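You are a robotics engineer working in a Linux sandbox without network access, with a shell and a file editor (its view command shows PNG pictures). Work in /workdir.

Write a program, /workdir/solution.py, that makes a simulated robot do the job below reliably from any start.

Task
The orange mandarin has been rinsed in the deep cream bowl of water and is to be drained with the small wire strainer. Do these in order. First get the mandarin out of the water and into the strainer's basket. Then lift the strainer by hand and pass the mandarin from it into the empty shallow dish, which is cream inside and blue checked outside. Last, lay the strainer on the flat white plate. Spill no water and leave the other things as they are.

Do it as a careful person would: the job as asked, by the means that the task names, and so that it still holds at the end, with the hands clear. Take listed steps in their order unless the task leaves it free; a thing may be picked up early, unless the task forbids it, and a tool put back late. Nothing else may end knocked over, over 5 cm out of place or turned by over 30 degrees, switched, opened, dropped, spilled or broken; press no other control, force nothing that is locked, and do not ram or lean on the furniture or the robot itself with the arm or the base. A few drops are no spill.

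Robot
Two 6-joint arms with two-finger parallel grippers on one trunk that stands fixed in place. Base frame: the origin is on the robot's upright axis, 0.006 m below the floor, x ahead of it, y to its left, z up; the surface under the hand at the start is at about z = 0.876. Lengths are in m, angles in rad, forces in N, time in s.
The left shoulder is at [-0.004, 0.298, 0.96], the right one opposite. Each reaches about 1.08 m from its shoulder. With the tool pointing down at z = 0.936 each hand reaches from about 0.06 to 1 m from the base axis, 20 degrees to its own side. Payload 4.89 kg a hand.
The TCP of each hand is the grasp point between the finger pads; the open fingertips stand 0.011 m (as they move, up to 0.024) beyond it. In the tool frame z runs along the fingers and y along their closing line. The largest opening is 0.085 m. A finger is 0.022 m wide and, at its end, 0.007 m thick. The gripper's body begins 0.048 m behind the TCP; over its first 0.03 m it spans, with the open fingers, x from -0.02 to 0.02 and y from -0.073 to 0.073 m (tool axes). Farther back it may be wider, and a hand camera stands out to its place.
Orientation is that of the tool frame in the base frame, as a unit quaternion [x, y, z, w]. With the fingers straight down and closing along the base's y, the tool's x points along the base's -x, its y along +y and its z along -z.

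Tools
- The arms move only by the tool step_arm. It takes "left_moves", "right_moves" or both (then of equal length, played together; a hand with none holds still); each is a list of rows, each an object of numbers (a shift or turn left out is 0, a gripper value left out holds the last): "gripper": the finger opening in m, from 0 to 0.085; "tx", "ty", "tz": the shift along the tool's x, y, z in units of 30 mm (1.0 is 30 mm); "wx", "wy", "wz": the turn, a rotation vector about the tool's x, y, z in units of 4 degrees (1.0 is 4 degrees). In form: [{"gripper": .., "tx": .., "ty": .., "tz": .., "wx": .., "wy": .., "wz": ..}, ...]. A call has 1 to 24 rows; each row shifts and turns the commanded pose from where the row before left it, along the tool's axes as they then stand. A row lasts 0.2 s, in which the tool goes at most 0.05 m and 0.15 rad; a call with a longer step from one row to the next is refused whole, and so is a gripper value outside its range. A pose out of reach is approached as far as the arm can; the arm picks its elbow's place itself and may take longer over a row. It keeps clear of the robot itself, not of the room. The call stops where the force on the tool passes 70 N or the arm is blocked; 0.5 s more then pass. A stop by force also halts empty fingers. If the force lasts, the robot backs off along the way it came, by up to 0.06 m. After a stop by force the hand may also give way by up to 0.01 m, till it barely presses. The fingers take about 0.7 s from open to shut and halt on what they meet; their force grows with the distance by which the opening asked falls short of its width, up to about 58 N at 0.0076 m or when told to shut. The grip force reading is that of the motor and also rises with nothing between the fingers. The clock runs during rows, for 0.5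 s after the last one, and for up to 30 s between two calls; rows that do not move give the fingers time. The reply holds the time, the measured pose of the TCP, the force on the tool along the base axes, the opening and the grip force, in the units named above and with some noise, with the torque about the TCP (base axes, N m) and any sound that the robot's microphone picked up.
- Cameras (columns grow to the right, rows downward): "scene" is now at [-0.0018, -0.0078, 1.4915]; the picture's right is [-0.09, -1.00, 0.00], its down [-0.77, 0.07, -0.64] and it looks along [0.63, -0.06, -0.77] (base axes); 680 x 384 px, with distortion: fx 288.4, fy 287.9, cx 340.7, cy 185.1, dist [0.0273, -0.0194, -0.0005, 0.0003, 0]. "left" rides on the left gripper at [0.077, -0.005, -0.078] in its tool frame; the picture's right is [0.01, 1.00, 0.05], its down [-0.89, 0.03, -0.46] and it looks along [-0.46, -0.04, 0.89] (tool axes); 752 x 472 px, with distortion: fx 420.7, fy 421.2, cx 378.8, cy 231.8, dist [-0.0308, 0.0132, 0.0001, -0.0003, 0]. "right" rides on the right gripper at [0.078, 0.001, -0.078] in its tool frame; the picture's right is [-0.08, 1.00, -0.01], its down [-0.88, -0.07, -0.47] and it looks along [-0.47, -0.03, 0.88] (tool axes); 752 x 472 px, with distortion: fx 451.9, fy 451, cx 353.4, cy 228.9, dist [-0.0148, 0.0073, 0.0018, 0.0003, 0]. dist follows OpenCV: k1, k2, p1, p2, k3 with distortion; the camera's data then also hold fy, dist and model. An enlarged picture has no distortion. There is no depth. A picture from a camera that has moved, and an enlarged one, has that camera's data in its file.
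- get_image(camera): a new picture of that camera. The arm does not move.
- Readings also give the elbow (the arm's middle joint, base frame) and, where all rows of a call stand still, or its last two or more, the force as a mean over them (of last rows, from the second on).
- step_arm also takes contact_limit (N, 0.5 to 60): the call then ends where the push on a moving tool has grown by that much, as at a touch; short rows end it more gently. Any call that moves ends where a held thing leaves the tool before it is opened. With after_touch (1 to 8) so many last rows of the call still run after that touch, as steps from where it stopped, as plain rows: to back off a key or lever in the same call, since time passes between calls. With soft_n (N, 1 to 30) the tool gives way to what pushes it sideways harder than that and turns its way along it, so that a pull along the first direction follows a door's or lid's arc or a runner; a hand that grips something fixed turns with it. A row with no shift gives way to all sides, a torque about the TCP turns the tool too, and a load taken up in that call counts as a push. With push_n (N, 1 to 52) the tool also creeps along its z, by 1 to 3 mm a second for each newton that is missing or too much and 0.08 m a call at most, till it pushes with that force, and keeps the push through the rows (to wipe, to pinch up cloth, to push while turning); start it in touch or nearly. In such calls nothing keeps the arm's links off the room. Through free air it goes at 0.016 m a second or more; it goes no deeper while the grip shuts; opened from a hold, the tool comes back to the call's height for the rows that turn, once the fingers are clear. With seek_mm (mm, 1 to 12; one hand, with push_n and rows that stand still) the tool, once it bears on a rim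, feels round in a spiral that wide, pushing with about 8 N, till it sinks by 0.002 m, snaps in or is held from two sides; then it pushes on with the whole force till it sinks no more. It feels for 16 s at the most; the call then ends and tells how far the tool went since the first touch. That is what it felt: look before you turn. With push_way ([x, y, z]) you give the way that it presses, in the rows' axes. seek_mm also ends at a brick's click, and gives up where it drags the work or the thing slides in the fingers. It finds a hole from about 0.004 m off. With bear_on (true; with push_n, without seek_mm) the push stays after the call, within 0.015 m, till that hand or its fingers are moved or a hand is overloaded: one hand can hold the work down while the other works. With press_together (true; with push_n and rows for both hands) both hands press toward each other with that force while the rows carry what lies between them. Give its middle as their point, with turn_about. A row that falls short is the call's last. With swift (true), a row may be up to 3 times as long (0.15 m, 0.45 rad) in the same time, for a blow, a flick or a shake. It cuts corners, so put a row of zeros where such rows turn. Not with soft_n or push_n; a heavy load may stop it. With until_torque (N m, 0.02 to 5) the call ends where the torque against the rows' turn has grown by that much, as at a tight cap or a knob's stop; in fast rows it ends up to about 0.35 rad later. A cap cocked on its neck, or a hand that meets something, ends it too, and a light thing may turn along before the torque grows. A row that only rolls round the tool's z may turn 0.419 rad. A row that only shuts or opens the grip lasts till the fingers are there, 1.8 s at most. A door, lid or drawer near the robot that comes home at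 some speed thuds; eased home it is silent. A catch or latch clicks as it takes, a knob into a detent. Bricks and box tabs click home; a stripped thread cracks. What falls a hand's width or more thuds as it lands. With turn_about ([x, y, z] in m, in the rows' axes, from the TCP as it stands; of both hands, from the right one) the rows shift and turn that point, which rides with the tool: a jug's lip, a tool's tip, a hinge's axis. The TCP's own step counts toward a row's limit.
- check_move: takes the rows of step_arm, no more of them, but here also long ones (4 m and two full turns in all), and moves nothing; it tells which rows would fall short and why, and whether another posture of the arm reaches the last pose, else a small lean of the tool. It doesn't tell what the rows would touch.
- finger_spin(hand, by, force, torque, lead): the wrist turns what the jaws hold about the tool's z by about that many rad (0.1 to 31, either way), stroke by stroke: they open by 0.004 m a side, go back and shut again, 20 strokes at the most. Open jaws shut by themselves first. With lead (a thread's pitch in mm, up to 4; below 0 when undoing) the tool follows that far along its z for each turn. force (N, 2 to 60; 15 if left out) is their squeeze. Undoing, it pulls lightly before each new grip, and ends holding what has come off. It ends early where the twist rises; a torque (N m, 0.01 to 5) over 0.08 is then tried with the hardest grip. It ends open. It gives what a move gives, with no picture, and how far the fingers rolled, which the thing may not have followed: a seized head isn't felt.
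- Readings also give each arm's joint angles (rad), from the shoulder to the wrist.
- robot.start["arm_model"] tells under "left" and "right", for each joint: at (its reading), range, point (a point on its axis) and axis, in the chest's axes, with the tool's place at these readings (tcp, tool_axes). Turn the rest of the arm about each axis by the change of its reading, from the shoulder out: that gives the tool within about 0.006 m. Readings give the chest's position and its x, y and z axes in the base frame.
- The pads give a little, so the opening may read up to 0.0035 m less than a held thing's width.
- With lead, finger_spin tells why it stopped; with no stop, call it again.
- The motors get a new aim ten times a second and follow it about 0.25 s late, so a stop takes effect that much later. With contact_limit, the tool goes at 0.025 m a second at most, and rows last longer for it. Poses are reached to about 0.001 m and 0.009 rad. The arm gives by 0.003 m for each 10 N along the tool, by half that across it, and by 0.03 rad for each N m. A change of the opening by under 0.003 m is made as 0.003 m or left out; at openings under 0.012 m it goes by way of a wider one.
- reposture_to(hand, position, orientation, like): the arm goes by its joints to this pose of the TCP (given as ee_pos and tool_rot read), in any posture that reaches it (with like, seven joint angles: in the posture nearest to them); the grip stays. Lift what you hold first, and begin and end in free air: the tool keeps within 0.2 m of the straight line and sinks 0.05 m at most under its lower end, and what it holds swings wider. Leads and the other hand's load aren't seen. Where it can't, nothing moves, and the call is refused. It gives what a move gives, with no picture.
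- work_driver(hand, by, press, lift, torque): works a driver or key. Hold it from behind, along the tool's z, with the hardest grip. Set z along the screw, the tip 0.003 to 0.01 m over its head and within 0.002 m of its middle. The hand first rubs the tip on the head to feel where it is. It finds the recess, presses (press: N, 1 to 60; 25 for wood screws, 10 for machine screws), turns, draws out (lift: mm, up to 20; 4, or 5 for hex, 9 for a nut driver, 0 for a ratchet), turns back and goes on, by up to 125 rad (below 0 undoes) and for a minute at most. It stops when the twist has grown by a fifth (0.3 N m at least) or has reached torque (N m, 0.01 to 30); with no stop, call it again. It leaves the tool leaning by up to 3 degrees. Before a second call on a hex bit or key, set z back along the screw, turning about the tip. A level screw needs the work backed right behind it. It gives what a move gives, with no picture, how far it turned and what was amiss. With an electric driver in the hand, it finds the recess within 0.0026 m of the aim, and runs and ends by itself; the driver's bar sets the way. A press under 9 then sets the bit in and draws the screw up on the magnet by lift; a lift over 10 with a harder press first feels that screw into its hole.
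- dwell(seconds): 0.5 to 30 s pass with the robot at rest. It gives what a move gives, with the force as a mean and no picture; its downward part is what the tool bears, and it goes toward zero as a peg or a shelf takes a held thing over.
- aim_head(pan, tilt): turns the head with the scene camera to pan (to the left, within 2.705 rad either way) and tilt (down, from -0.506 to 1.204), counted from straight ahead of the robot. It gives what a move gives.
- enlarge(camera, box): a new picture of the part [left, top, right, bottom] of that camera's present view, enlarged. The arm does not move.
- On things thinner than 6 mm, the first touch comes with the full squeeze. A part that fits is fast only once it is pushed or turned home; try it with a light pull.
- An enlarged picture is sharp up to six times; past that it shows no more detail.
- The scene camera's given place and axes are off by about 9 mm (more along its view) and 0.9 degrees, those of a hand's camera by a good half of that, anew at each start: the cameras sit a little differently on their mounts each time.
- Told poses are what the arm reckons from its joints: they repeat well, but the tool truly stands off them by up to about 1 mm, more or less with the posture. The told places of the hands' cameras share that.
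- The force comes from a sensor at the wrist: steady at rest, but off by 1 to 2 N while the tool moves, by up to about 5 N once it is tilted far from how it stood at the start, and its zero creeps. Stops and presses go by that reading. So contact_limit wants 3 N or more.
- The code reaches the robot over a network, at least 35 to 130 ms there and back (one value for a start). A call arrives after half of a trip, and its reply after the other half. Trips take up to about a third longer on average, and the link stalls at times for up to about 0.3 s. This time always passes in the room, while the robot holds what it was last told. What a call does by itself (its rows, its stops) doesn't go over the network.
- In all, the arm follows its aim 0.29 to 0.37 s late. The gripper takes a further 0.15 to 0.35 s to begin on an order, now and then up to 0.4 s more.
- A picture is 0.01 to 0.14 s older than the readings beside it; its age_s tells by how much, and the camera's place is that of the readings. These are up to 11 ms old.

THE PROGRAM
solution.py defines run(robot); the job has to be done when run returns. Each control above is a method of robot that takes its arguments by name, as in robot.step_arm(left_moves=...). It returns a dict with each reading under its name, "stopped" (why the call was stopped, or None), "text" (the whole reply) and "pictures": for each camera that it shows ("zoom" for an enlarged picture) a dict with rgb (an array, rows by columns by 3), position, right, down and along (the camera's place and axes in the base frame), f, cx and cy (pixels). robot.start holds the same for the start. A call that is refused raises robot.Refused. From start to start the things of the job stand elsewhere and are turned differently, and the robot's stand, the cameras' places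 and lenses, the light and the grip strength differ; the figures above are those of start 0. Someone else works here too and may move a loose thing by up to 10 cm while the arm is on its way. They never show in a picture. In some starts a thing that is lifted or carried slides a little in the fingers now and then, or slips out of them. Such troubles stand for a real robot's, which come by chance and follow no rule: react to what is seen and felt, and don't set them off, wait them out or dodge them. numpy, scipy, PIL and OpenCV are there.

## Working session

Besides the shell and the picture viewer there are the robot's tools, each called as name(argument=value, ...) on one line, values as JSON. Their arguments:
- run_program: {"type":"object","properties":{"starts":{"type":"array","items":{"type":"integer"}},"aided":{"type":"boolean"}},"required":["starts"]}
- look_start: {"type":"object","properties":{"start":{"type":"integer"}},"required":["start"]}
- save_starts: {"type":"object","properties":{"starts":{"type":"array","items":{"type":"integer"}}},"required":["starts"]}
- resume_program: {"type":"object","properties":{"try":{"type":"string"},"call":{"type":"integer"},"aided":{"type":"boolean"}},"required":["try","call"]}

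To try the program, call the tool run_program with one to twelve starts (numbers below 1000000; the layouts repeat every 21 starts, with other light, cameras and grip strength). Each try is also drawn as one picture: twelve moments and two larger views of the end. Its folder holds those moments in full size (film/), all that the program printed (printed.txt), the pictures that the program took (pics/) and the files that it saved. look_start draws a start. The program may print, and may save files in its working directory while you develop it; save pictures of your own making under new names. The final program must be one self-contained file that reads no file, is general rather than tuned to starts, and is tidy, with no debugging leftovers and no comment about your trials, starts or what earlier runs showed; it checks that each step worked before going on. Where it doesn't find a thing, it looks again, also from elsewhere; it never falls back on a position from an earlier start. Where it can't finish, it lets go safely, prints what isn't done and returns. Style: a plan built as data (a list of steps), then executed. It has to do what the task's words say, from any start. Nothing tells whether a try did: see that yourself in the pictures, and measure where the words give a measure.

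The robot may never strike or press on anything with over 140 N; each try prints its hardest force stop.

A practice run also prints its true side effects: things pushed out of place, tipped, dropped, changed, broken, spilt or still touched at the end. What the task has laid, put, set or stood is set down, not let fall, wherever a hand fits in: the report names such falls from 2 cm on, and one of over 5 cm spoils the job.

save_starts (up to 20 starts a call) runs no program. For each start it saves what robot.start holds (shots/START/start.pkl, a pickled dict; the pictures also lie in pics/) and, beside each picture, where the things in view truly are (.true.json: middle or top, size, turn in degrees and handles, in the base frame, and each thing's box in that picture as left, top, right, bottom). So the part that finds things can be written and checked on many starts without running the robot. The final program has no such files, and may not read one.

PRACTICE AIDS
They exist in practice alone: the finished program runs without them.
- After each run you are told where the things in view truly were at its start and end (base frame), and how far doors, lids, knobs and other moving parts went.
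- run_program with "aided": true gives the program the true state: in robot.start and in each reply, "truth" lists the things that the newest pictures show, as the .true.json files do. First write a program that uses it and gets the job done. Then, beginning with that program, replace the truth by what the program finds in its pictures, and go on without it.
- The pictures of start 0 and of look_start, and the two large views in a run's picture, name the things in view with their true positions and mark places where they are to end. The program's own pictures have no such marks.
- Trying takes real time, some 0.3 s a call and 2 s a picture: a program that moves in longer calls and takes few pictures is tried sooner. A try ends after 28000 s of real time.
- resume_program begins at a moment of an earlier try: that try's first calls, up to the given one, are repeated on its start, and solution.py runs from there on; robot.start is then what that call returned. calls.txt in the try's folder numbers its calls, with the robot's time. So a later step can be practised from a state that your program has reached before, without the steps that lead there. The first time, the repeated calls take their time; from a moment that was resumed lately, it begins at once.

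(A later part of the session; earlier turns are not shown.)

run_program(starts=[1008,1009,1010,1011,1012,1013,1014,1015,1016,1017,1018,1019], aided=true)

```text
start 1008: the program ran to its end; ended at 222 s after 119 calls; force stops 0; side effects: none; picture: runs/030_start1008/film.png
truly, at the start (base frame, m): mandarin middle [0.522, 0.158, 0.907], turned -112.0 degrees; tea strainer middle [0.492, -0.244, 0.9], turned 100.0 degrees; checked dish middle [0.45, 0.006, 0.891], turned 119.0 degrees; side plate middle [0.886, 0.233, 0.886], turned -120.0 degrees; cereal bowl middle [0.522, 0.158, 0.91], turned -112.0 degrees; tea bag middle [0.703, 0.132, 0.879]; tea bag middle [0.713, 0.196, 0.879]; enamel mug middle [0.669, 0.006, 0.916], turned 168.0 degrees; enamel mug middle [0.68, -0.112, 0.916], turned -172.0 degrees
truly, at the end (base frame, m): mandarin middle [0.423, 0.001, 0.903], turned -26.0 degrees; tea strainer middle [0.88, 0.231, 0.91], turned 29.0 degrees; checked dish middle [0.444, 0.005, 0.891], turned 119.0 degrees; side plate middle [0.886, 0.233, 0.886], turned -120.0 degrees; draining board middle [0.545, -0.73, 0.881], turned -96.0 degrees; sponge middle [0.639, -0.531, 0.892]
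truly, parts that move: utensil drawer slides from 0 (shut) to 360 (open) mm: 0 at the start, 0 to 0 on the way, 0 at the end; dial turns from 0 (shut) to 355 (open) degrees: 0 at the start, 0 to 0 on the way, 0 at the end; linen drawer slides from 0 (shut) to 360 (open) mm: 0 at the start, 0 to 0 on the way, 0 at the end; fridge switch turns from 0 (shut) to 48 (open) degrees: 48 at the start, 48 to 48 on the way, 48 at the end; washing-up liquid pump slides from 0 (shut) to 13 (open) mm: -0 at the start, -0 to -0 on the way, -0 at the end
Done. | cpu 13 pics 44

start 1009: the program ran to its end; ended at 233 s after 129 calls; force stops 0; side effects: none; picture: runs/030_start1009/film.png
truly, at the start (base frame, m): mandarin middle [0.454, 0.226, 0.897], turned -73.0 degrees; tea strainer middle [0.408, -0.219, 0.889], turned 106.0 degrees; checked dish middle [0.405, 0.035, 0.881], turned 99.0 degrees; side plate middle [0.791, 0.32, 0.876], turned 114.0 degrees; cereal bowl middle [0.454, 0.226, 0.9], turned -73.0 degrees; tea bag middle [0.637, 0.201, 0.869]; enamel mug middle [0.672, 0.115, 0.906], turned 134.0 degrees; tea bag middle [0.641, 0.266, 0.869]; sugar bowl lid middle [0.796, 0.106, 0.94], turned -133.0 degrees; enamel mug middle [0.705, -0.099, 0.906], turned -125.0 degrees; sugar bowl middle [0.796, 0.106, 0.897], turned -133.0 degrees; milk pan middle [0.69, -0.419, 0.911], turned 30.0 degrees; sponge middle [0.645, -0.489, 0.883]; linen drawer middle [0.491, -0.234, 0.736], slid to 0.0 (shut 0.0, open 0.36)
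truly, at the end (base frame, m): mandarin middle [0.386, 0.008, 0.894], turned -49.0 degrees; tea strainer middle [0.79, 0.328, 0.9], turned -75.0 degrees; checked dish middle [0.401, 0.028, 0.881], turned 100.0 degrees; side plate middle [0.791, 0.32, 0.876], turned 113.0 degrees; draining board middle [0.559, -0.672, 0.871], turned -91.0 degrees; cereal bowl middle [0.454, 0.226, 0.9], turned -73.0 degrees; sponge middle [0.645, -0.489, 0.883]
truly, parts that move: linen drawer slides from 0 (shut) to 360 (open) mm: 0 at the start, 0 to 0 on the way, 0 at the end; utensil drawer slides from 0 (shut) to 360 (open) mm: 0 at the start, 0 to 0 on the way, 0 at the end; dial turns from 0 (shut) to 355 (open) degrees: 0 at the start, 0 to 0 on the way, 0 at the end; spray bottle trigger turns from 0 (shut) to 20 (open) degrees: -0 at the start, -0 to -0 on the way, -0 at the end; washing-up liquid pump slides from 0 (shut) to 13 (open) mm: -0 at the start, -0 to -0 on the way, -0 at the end
Done. | cpu 18 pics 51

start 1010: the program ran to its end; ended at 175 s after 96 calls; force stops 0; side effects: none; picture: runs/030_start1010/film.png
truly, at the start (base frame, m): mandarin middle [0.533, 0.228, 0.9], turned -91.0 degrees; tea strainer middle [0.57, -0.173, 0.892], turned 39.0 degrees; checked dish middle [0.442, 0.05, 0.884], turned 17.0 degrees; side plate middle [0.793, 0.434, 0.879], turned -40.0 degrees; cereal bowl middle [0.533, 0.228, 0.903], turned -91.0 degrees; enamel mug middle [0.671, 0.124, 0.909], turned 163.0 degrees; tea bag middle [0.697, 0.218, 0.872]; tea bag middle [0.699, 0.283, 0.872]; milk pan middle [0.799, -0.314, 0.916], turned 39.0 degrees; sponge middle [0.711, -0.445, 0.907]
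truly, at the end (base frame, m): mandarin middle [0.417, 0.07, 0.898], turned 108.0 degrees; tea strainer middle [0.79, 0.441, 0.903], turned -75.0 degrees; checked dish middle [0.44, 0.052, 0.884], turned 16.0 degrees; side plate middle [0.793, 0.434, 0.879], turned -40.0 degrees; cereal bowl middle [0.533, 0.228, 0.903], turned -91.0 degrees; draining board middle [0.654, -0.657, 0.874], turned -89.0 degrees
truly, parts that move: utensil drawer slides from 0 (shut) to 360 (open) mm: 0 at the start, 0 to 0 on the way, 0 at the end; dial turns from 0 (shut) to 355 (open) degrees: 0 at the start, 0 to 0 on the way, 0 at the end; linen drawer slides from 0 (shut) to 360 (open) mm: 0 at the start, 0 to 0 on the way, 0 at the end; main switch turns from 0 (shut) to 48 (open) degrees: 48 at the start, 48 to 48 on the way, 48 at the end; washing-up liquid pump slides from 0 (shut) to 13 (open) mm: -0 at the start, -0 to -0 on the way, -0 at the end; spray bottle trigger turns from 0 (shut) to 20 (open) degrees: -0 at the start, -0 to -0 on the way, -0 at the end
Done. | cpu 12 pics 38

start 1011: the program ran to its end; ended at 214 s after 122 calls; force stops 0; side effects: none; picture: runs/030_start1011/film.png
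truly, at the start (base frame, m): mandarin middle [0.457, 0.22, 0.906], turned -83.0 degrees; tea strainer middle [0.532, -0.268, 0.899], turned -171.0 degrees; checked dish middle [0.5, -0.066, 0.89], turned 22.0 degrees; side plate middle [0.676, 0.406, 0.885], turned 159.0 degrees; sponge middle [0.61, -0.455, 0.891]; milk pan middle [0.796, -0.358, 0.924], turned 46.0 degrees; cereal bowl middle [0.457, 0.22, 0.909], turned -83.0 degrees; main switch middle [0.904, -0.334, 0.944], turned to 48.0 degrees (shut 0.0, open 48.0); water pump switch middle [0.904, -0.379, 0.944], turned to 48.0 degrees (shut 0.0, open 48.0); fridge switch middle [0.903, -0.425, 0.944], turned to 48.0 degrees (shut 0.0, open 48.0); enamel mug middle [0.71, -0.06, 0.915], turned -169.0 degrees; bench light switch middle [0.902, -0.47, 0.944], turned to 48.0 degrees (shut 0.0, open 48.0); tea bag middle [0.642, 0.182, 0.878]; kettle lid middle [0.919, -0.138, 0.988], turned 153.0 degrees; tea bag middle [0.646, 0.246, 0.878]; aisle light switch middle [0.902, -0.516, 0.934], turned to -0.0 degrees (shut 0.0, open 48.0)
truly, at the end (base frame, m): mandarin middle [0.469, -0.08, 0.903], turned -20.0 degrees; tea strainer middle [0.673, 0.412, 0.909], turned -60.0 degrees; checked dish middle [0.49, -0.07, 0.89], turned 20.0 degrees; side plate middle [0.676, 0.406, 0.885], turned 159.0 degrees; draining board middle [0.569, -0.692, 0.88], turned -90.0 degrees; cereal bowl middle [0.457, 0.22, 0.909], turned -83.0 degrees; sponge middle [0.61, -0.455, 0.891]
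truly, parts that move: main switch turns from 0 (shut) to 48 (open) degrees: 48 at the start, 48 to 48 on the way, 48 at the end; water pump switch turns from 0 (shut) to 48 (open) degrees: 48 at the start, 48 to 48 on the way, 48 at the end; fridge switch turns from 0 (shut) to 48 (open) degrees: 48 at the start, 48 to 48 on the way, 48 at the end; bench light switch turns from 0 (shut) to 48 (open) degrees: 48 at the start, 48 to 48 on the way, 48 at the end; aisle light switch turns from 0 (shut) to 48 (open) degrees: -0 at the start, -0 to -0 on the way, -0 at the end; linen drawer slides from 0 (shut) to 360 (open) mm: 0 at the start, 0 to 0 on the way, 0 at the end; dial turns from 0 (shut) to 355 (open) degrees: 0 at the start, 0 to 0 on the way, 0 at the end; utensil drawer slides from 0 (shut) to 360 (open) mm: 0 at the start, 0 to 0 on the way, 0 at the end
Done. | cpu 16 pics 49

start 1012: the program ran to its end; ended at 232 s after 125 calls; force stops 0; side effects: none; picture: runs/030_start1012/film.png
truly, at the start (base frame, m): mandarin middle [0.493, 0.228, 0.9], turned -97.0 degrees; tea strainer middle [0.455, -0.2, 0.893], turned 156.0 degrees; checked dish middle [0.415, 0.047, 0.885], turned 176.0 degrees; side plate middle [0.781, 0.356, 0.879], turned 150.0 degrees; cereal bowl middle [0.493, 0.228, 0.903], turned -97.0 degrees; enamel mug middle [0.679, 0.134, 0.909], turned -174.0 degrees; tea bag middle [0.644, 0.226, 0.872]; tea bag middle [0.645, 0.291, 0.872]; enamel mug middle [0.671, -0.027, 0.909], turned -131.0 degrees; sugar bowl lid middle [0.875, 0.132, 0.941], turned -68.0 degrees; sugar bowl middle [0.875, 0.132, 0.9], turned -68.0 degrees
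truly, at the end (base frame, m): mandarin middle [0.391, 0.02, 0.899], turned 7.0 degrees; tea strainer middle [0.78, 0.366, 0.903], turned -89.0 degrees; checked dish middle [0.412, 0.041, 0.885], turned 176.0 degrees; side plate middle [0.781, 0.356, 0.879], turned 150.0 degrees; cereal bowl middle [0.493, 0.228, 0.903], turned -97.0 degrees; draining board middle [0.621, -0.65, 0.874], turned -87.0 degrees; dial middle [0.623, 0.694, 0.917], turned to 0.0 degrees (shut 0.0, open 355.0); kitchen timer middle [0.623, 0.694, 0.887], turned -33.0 degrees
truly, parts that move: dial turns from 0 (shut) to 355 (open) degrees: 0 at the start, 0 to 0 on the way, 0 at the end; utensil drawer slides from 0 (shut) to 360 (open) mm: 0 at the start, 0 to 0 on the way, 0 at the end; linen drawer slides from 0 (shut) to 360 (open) mm: 0 at the start, 0 to 0 on the way, 0 at the end; spray bottle trigger turns from 0 (shut) to 20 (open) degrees: -0 at the start, -0 to -0 on the way, -0 at the end; washing-up liquid pump slides from 0 (shut) to 13 (open) mm: -0 at the start, -0 to -0 on the way, -0 at the end
Done. | cpu 15 pics 49

start 1013: the program ran to its end; ended at 217 s after 126 calls; force stops 0; side effects: none; picture: runs/030_start1013/film.png
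truly, at the start (base frame, m): mandarin middle [0.457, 0.228, 0.906], turned -90.0 degrees; tea strainer middle [0.455, -0.231, 0.898], turned 153.0 degrees; checked dish middle [0.43, 0.038, 0.89], turned -72.0 degrees; side plate middle [0.786, 0.272, 0.885], turned -80.0 degrees; cereal bowl middle [0.457, 0.229, 0.909], turned -90.0 degrees; enamel mug middle [0.651, -0.013, 0.915], turned -170.0 degrees; enamel mug middle [0.668, 0.147, 0.915], turned 153.0 degrees; sponge middle [0.72, -0.442, 0.891]; tea bag middle [0.647, 0.22, 0.878]; linen drawer middle [0.552, -0.229, 0.745], slid to 0.0 (shut 0.0, open 0.36); tea bag middle [0.644, 0.285, 0.878]; milk pan middle [0.831, -0.348, 0.924], turned 102.0 degrees
truly, at the end (base frame, m): mandarin middle [0.397, 0.032, 0.902], turned -55.0 degrees; tea strainer middle [0.785, 0.277, 0.909], turned -90.0 degrees; checked dish middle [0.419, 0.033, 0.89], turned -70.0 degrees; side plate middle [0.786, 0.272, 0.885], turned -80.0 degrees; cereal bowl middle [0.457, 0.229, 0.909], turned -90.0 degrees; dial middle [0.618, 0.664, 0.923], turned to 0.0 degrees (shut 0.0, open 355.0); kitchen timer middle [0.618, 0.664, 0.892], turned -102.0 degrees; draining board middle [0.669, -0.657, 0.88], turned -84.0 degrees
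truly, parts that move: linen drawer slides from 0 (shut) to 360 (open) mm: 0 at the start, 0 to 0 on the way, 0 at the end; dial turns from 0 (shut) to 355 (open) degrees: 0 at the start, 0 to 0 on the way, 0 at the end; utensil drawer slides from 0 (shut) to 360 (open) mm: 0 at the start, 0 to 0 on the way, 0 at the end; washing-up liquid pump slides from 0 (shut) to 13 (open) mm: -0 at the start, -0 to -0 on the way, -0 at the end
stopped in row 5 (right hand): the held thing left the tool; t | the strainer is no longer in the hand | stopped in row 11 (right hand): the held thing left the tool;  | the strainer is no longer in the hand | Done. | cpu 14 pics 51

start 1014: the program ran to its end; ended at 175 s after 93 calls; force stops 0; side effects: none; picture: runs/030_start1014/film.png
truly, at the start (base frame, m): mandarin middle [0.489, 0.149, 0.892], turned -94.0 degrees; tea strainer middle [0.431, -0.289, 0.885], turned 174.0 degrees; checked dish middle [0.396, -0.112, 0.877], turned -91.0 degrees; side plate middle [0.818, 0.19, 0.871], turned -69.0 degrees; sponge middle [0.597, -0.511, 0.88]; milk pan middle [0.691, -0.408, 0.91], turned 90.0 degrees; cereal bowl middle [0.489, 0.149, 0.895], turned -94.0 degrees; kettle lid middle [0.825, -0.268, 0.974], turned 131.0 degrees; main switch middle [0.854, -0.416, 0.931], turned to 48.0 degrees (shut 0.0, open 48.0); enamel mug middle [0.681, -0.127, 0.901], turned -172.0 degrees; water pump switch middle [0.849, -0.461, 0.931], turned to 48.0 degrees (shut 0.0, open 48.0); stove kettle middle [0.834, -0.278, 0.953], turned 131.0 degrees; fridge switch middle [0.844, -0.506, 0.931], turned to 48.0 degrees (shut 0.0, open 48.0); enamel mug middle [0.637, -0.017, 0.901], turned 172.0 degrees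; bench light switch middle [0.839, -0.552, 0.931], turned to 48.0 degrees (shut 0.0, open 48.0); linen drawer middle [0.458, -0.298, 0.732], slid to 0.0 (shut 0.0, open 0.36)
truly, at the end (base frame, m): mandarin middle [0.377, -0.14, 0.898], turned -69.0 degrees; tea strainer middle [0.814, 0.183, 0.895], turned 60.0 degrees; checked dish middle [0.394, -0.115, 0.877], turned -92.0 degrees; side plate middle [0.818, 0.19, 0.871], turned -69.0 degrees; draining board middle [0.487, -0.741, 0.867], turned -96.0 degrees; sponge middle [0.597, -0.511, 0.88]
truly, parts that move: main switch turns from 0 (shut) to 48 (open) degrees: 48 at the start, 48 to 48 on the way, 48 at the end; water pump switch turns from 0 (shut) to 48 (open) degrees: 48 at the start, 48 to 48 on the way, 48 at the end; fridge switch turns from 0 (shut) to 48 (open) degrees: 48 at the start, 48 to 48 on the way, 48 at the end; bench light switch turns from 0 (shut) to 48 (open) degrees: 48 at the start, 48 to 48 on the way, 48 at the end; linen drawer slides from 0 (shut) to 360 (open) mm: 0 at the start, 0 to 0 on the way, 0 at the end; aisle light switch turns from 0 (shut) to 48 (open) degrees: -0 at the start, -0 to -0 on the way, -0 at the end; utensil drawer slides from 0 (shut) to 360 (open) mm: 0 at the start, 0 to 0 on the way, 0 at the end; dial turns from 0 (shut) to 355 (open) degrees: 0 at the start, 0 to 0 on the way, 0 at the end
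Done. | cpu 12 pics 36

start 1015: the program ran to its end; ended at 213 s after 116 calls; force stops 0; side effects: none; picture: runs/030_start1015/film.png
truly, at the start (base frame, m): mandarin middle [0.434, 0.284, 0.905], turned -96.0 degrees; tea strainer middle [0.547, -0.17, 0.898], turned 116.0 degrees; checked dish middle [0.386, 0.007, 0.89], turned -87.0 degrees; side plate middle [0.69, 0.476, 0.884], turned 162.0 degrees; cereal bowl middle [0.434, 0.284, 0.908], turned -96.0 degrees; enamel mug middle [0.61, 0.164, 0.914], turned 155.0 degrees; tea bag middle [0.619, 0.319, 0.878]; tea bag middle [0.62, 0.254, 0.878]; enamel mug middle [0.729, 0.018, 0.914], turned -178.0 degrees
truly, at the end (base frame, m): mandarin middle [0.355, -0.011, 0.902], turned -174.0 degrees; tea strainer middle [0.686, 0.482, 0.908], turned -60.0 degrees; checked dish middle [0.375, 0.002, 0.89], turned -87.0 degrees; side plate middle [0.69, 0.476, 0.884], turned 162.0 degrees; cereal bowl middle [0.434, 0.284, 0.908], turned -96.0 degrees; draining board middle [0.611, -0.623, 0.88], turned -86.0 degrees; tea bag middle [0.619, 0.319, 0.878]; left igniter button middle [0.501, -0.886, 0.871], slid to -0.0 (shut 0.0, open 0.003)
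truly, parts that move: left igniter button slides from 0 (shut) to 3 (open) mm: -0 at the start, -0 to -0 on the way, -0 at the end; utensil drawer slides from 0 (shut) to 360 (open) mm: 0 at the start, 0 to 0 on the way, 0 at the end; dial turns from 0 (shut) to 355 (open) degrees: 0 at the start, 0 to 0 on the way, 0 at the end; linen drawer slides from 0 (shut) to 360 (open) mm: 0 at the start, 0 to 0 on the way, 0 at the end; aisle light switch turns from 0 (shut) to 48 (open) degrees: -0 at the start, -0 to -0 on the way, -0 at the end; washing-up liquid pump slides from 0 (shut) to 13 (open) mm: -0 at the start, -0 to -0 on the way, -0 at the end; spray bottle trigger turns from 0 (shut) to 20 (open) degrees: -0 at the start, -0 to -0 on the way, -0 at the end
Done. | cpu 11 pics 42

start 1016: the program ran to its end; ended at 229 s after 118 calls; force stops 0; side effects: none; picture: runs/030_start1016/film.png
truly, at the start (base frame, m): mandarin middle [0.472, 0.24, 0.904], turned -95.0 degrees; tea strainer middle [0.546, -0.201, 0.897], turned 76.0 degrees; checked dish middle [0.462, 0.035, 0.888], turned 101.0 degrees; side plate middle [0.762, 0.51, 0.883], turned 62.0 degrees; cereal bowl middle [0.472, 0.24, 0.907], turned -95.0 degrees; tea bag middle [0.627, 0.299, 0.876]; tea bag middle [0.629, 0.234, 0.876]; enamel mug middle [0.667, 0.073, 0.913], turned -145.0 degrees; enamel mug middle [0.681, -0.038, 0.913], turned -145.0 degrees; sugar bowl lid middle [0.806, 0.145, 0.944], turned -98.0 degrees; sugar bowl middle [0.806, 0.145, 0.903], turned -98.0 degrees; lid middle [0.971, 0.327, 1.083], turned -127.0 degrees; lid middle [0.939, 0.225, 0.98], turned -120.0 degrees; utensil drawer middle [0.475, 0.46, 0.744], slid to 0.0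 (shut 0.0, open 0.36)
truly, at the end (base frame, m): mandarin middle [0.448, 0.017, 0.9], turned -162.0 degrees; tea strainer middle [0.759, 0.513, 0.907], turned -46.0 degrees; checked dish middle [0.458, 0.033, 0.888], turned 101.0 degrees; side plate middle [0.762, 0.51, 0.883], turned 62.0 degrees; cereal bowl middle [0.472, 0.24, 0.907], turned -95.0 degrees; draining board middle [0.637, -0.642, 0.878], turned -85.0 degrees; dial middle [0.63, 0.699, 0.921], turned to 0.0 degrees (shut 0.0, open 355.0); tea bag middle [0.627, 0.299, 0.876]
truly, parts that move: utensil drawer slides from 0 (shut) to 360 (open) mm: 0 at the start, 0 to 0 on the way, 0 at the end; dial turns from 0 (shut) to 355 (open) degrees: 0 at the start, 0 to 0 on the way, 0 at the end; linen drawer slides from 0 (shut) to 360 (open) mm: 0 at the start, 0 to 0 on the way, 0 at the end; water pump switch turns from 0 (shut) to 48 (open) degrees: 48 at the start, 48 to 48 on the way, 48 at the end; main switch turns from 0 (shut) to 48 (open) degrees: 48 at the start, 48 to 48 on the way, 48 at the end; fridge switch turns from 0 (shut) to 48 (open) degrees: 48 at the start, 48 to 48 on the way, 48 at the end; spray bottle trigger turns from 0 (shut) to 20 (open) degrees: -0 at the start, -0 to -0 on the way, -0 at the end; washing-up liquid pump slides from 0 (shut) to 13 (open) mm: -0 at the start, -0 to -0 on the way, -0 at the end
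Done. | cpu 11 pics 43

start 1017: the program ran to its end; ended at 237 s after 120 calls; force stops 0; side effects: none; picture: runs/030_start1017/film.png
truly, at the start (base frame, m): mandarin middle [0.503, 0.207, 0.895], turned -90.0 degrees; tea strainer middle [0.52, -0.113, 0.887], turned 138.0 degrees; checked dish middle [0.428, 0.059, 0.879], turned -82.0 degrees; side plate middle [0.81, 0.47, 0.873], turned 75.0 degrees; cereal bowl middle [0.503, 0.207, 0.897], turned -90.0 degrees; tea bag middle [0.66, 0.283, 0.867]; tea bag middle [0.662, 0.218, 0.867]; enamel mug middle [0.686, -0.038, 0.903], turned -110.0 degrees; enamel mug middle [0.703, 0.138, 0.903], turned -174.0 degrees; kettle lid middle [0.913, -0.128, 0.976], turned 75.0 degrees; utensil drawer middle [0.508, 0.445, 0.734], slid to 0.0 (shut 0.0, open 0.36); linen drawer middle [0.559, -0.228, 0.734], slid to 0.0 (shut 0.0, open 0.36); sponge middle [0.723, -0.444, 0.88]
truly, at the end (base frame, m): mandarin middle [0.399, 0.043, 0.891], turned -68.0 degrees; tea strainer middle [0.804, 0.473, 0.897], turned -31.0 degrees; checked dish middle [0.419, 0.051, 0.879], turned -82.0 degrees; side plate middle [0.81, 0.47, 0.873], turned 75.0 degrees; cereal bowl middle [0.503, 0.207, 0.897], turned -90.0 degrees
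truly, parts that move: utensil drawer slides from 0 (shut) to 360 (open) mm: 0 at the start, 0 to 0 on the way, 0 at the end; linen drawer slides from 0 (shut) to 360 (open) mm: 0 at the start, 0 to 0 on the way, 0 at the end; dial turns from 0 (shut) to 355 (open) degrees: 0 at the start, 0 to 0 on the way, 0 at the end; aisle light switch turns from 0 (shut) to 48 (open) degrees: -0 at the start, -0 to -0 on the way, -0 at the end; main switch turns from 0 (shut) to 48 (open) degrees: 48 at the start, 48 to 48 on the way, 48 at the end; water pump switch turns from 0 (shut) to 48 (open) degrees: 48 at the start, 48 to 48 on the way, 48 at the end; washing-up liquid pump slides from 0 (shut) to 13 (open) mm: -0 at the start, -0 to -0 on the way, -0 at the end; spray bottle trigger turns from 0 (shut) to 20 (open) degrees: -0 at the start, -0 to -0 on the way, -0 at the end
Done. | cpu 15 pics 44

start 1018: the program ran to its end; ended at 633 s after 423 calls; force stops 0; side effects: strainer on the floor; picture: runs/030_start1018/film.png
truly, at the start (base frame, m): mandarin middle [0.508, 0.229, 0.91], turned -98.0 degrees; tea strainer middle [0.579, -0.146, 0.902], turned 75.0 degrees; checked dish middle [0.439, 0.044, 0.894], turned 40.0 degrees; side plate middle [0.845, 0.327, 0.888], turned 79.0 degrees; cereal bowl middle [0.508, 0.229, 0.912], turned -98.0 degrees; milk pan middle [0.806, -0.284, 0.925], turned 68.0 degrees; enamel mug middle [0.754, -0.024, 0.918], turned -130.0 degrees; sponge middle [0.72, -0.425, 0.896]; tea bag middle [0.683, 0.238, 0.882]; linen drawer middle [0.565, -0.204, 0.749], slid to 0.0 (shut 0.0, open 0.36); tea bag middle [0.684, 0.303, 0.882]; enamel mug middle [0.764, 0.156, 0.918], turned -158.0 degrees
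truly, at the end (base frame, m): mandarin middle [0.692, -0.091, 0.901], turned -39.0 degrees; tea strainer middle [0.35, -0.741, 0.032], turned -45.0 degrees; checked dish middle [0.439, 0.044, 0.894], turned 40.0 degrees; side plate middle [0.845, 0.327, 0.888], turned 79.0 degrees; cereal bowl middle [0.508, 0.229, 0.912], turned -98.0 degrees; draining board middle [0.66, -0.638, 0.884], turned -87.0 degrees
truly, parts that move: linen drawer slides from 0 (shut) to 360 (open) mm: 0 at the start, 0 to 0 on the way, 0 at the end; utensil drawer slides from 0 (shut) to 360 (open) mm: 0 at the start, 0 to 0 on the way, 0 at the end; dial turns from 0 (shut) to 355 (open) degrees: 0 at the start, 0 to 0 on the way, 0 at the end; main switch turns from 0 (shut) to 48 (open) degrees: 48 at the start, 48 to 48 on the way, 48 at the end; water pump switch turns from 0 (shut) to 48 (open) degrees: 48 at the start, 48 to 48 on the way, 48 at the end; fridge switch turns from 0 (shut) to 48 (open) degrees: 48 at the start, 48 to 48 on the way, 48 at the end; bench light switch turns from 0 (shut) to 48 (open) degrees: 48 at the start, 48 to 48 on the way, 48 at the end; washing-up liquid pump slides from 0 (shut) to 13 (open) mm: -0 at the start, -0 to -0 on the way, -0 at the end
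stopped in row 8 (right hand): the held thing left the tool; t | the strainer is no longer in the hand | the strainer is nowhere to be seen | the strainer is nowhere to be seen | the strainer is nowhere to be seen | the strainer is nowhere to be seen | the strainer is nowhere to be seen | the strainer is nowhere to be seen | the strainer is nowhere to be seen | the strainer is nowhere to be seen | Not done: take the mandarin; set the mandarin in the basket; l | cpu 170 pics 262

start 1019: the program ran to its end; ended at 190 s after 97 calls; force stops 0; side effects: none; picture: runs/030_start1019/film.png
truly, at the start (base frame, m): mandarin middle [0.583, 0.182, 0.894], turned -77.0 degrees; tea strainer middle [0.512, -0.178, 0.887], turned -77.0 degrees; checked dish middle [0.506, 0.024, 0.878], turned 87.0 degrees; side plate middle [0.892, 0.24, 0.873], turned -37.0 degrees; cereal bowl middle [0.583, 0.182, 0.897], turned -77.0 degrees; tea bag middle [0.728, 0.157, 0.866]; tea bag middle [0.735, 0.221, 0.866]; enamel mug middle [0.708, 0.047, 0.903], turned 141.0 degrees; enamel mug middle [0.723, -0.128, 0.903], turned -140.0 degrees
truly, at the end (base frame, m): mandarin middle [0.492, 0.048, 0.891], turned 58.0 degrees; tea strainer middle [0.886, 0.246, 0.897], turned -60.0 degrees; checked dish middle [0.504, 0.027, 0.878], turned 87.0 degrees; side plate middle [0.892, 0.24, 0.873], turned -37.0 degrees; draining board middle [0.605, -0.711, 0.868], turned -94.0 degrees
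truly, parts that move: utensil drawer slides from 0 (shut) to 360 (open) mm: 0 at the start, 0 to 0 on the way, 0 at the end; dial turns from 0 (shut) to 355 (open) degrees: 0 at the start, 0 to 0 on the way, 0 at the end; linen drawer slides from 0 (shut) to 360 (open) mm: 0 at the start, 0 to 0 on the way, 0 at the end; washing-up liquid pump slides from 0 (shut) to 13 (open) mm: -0 at the start, -0 to -0 on the way, -0 at the end
Done. | cpu 12 pics 38
```

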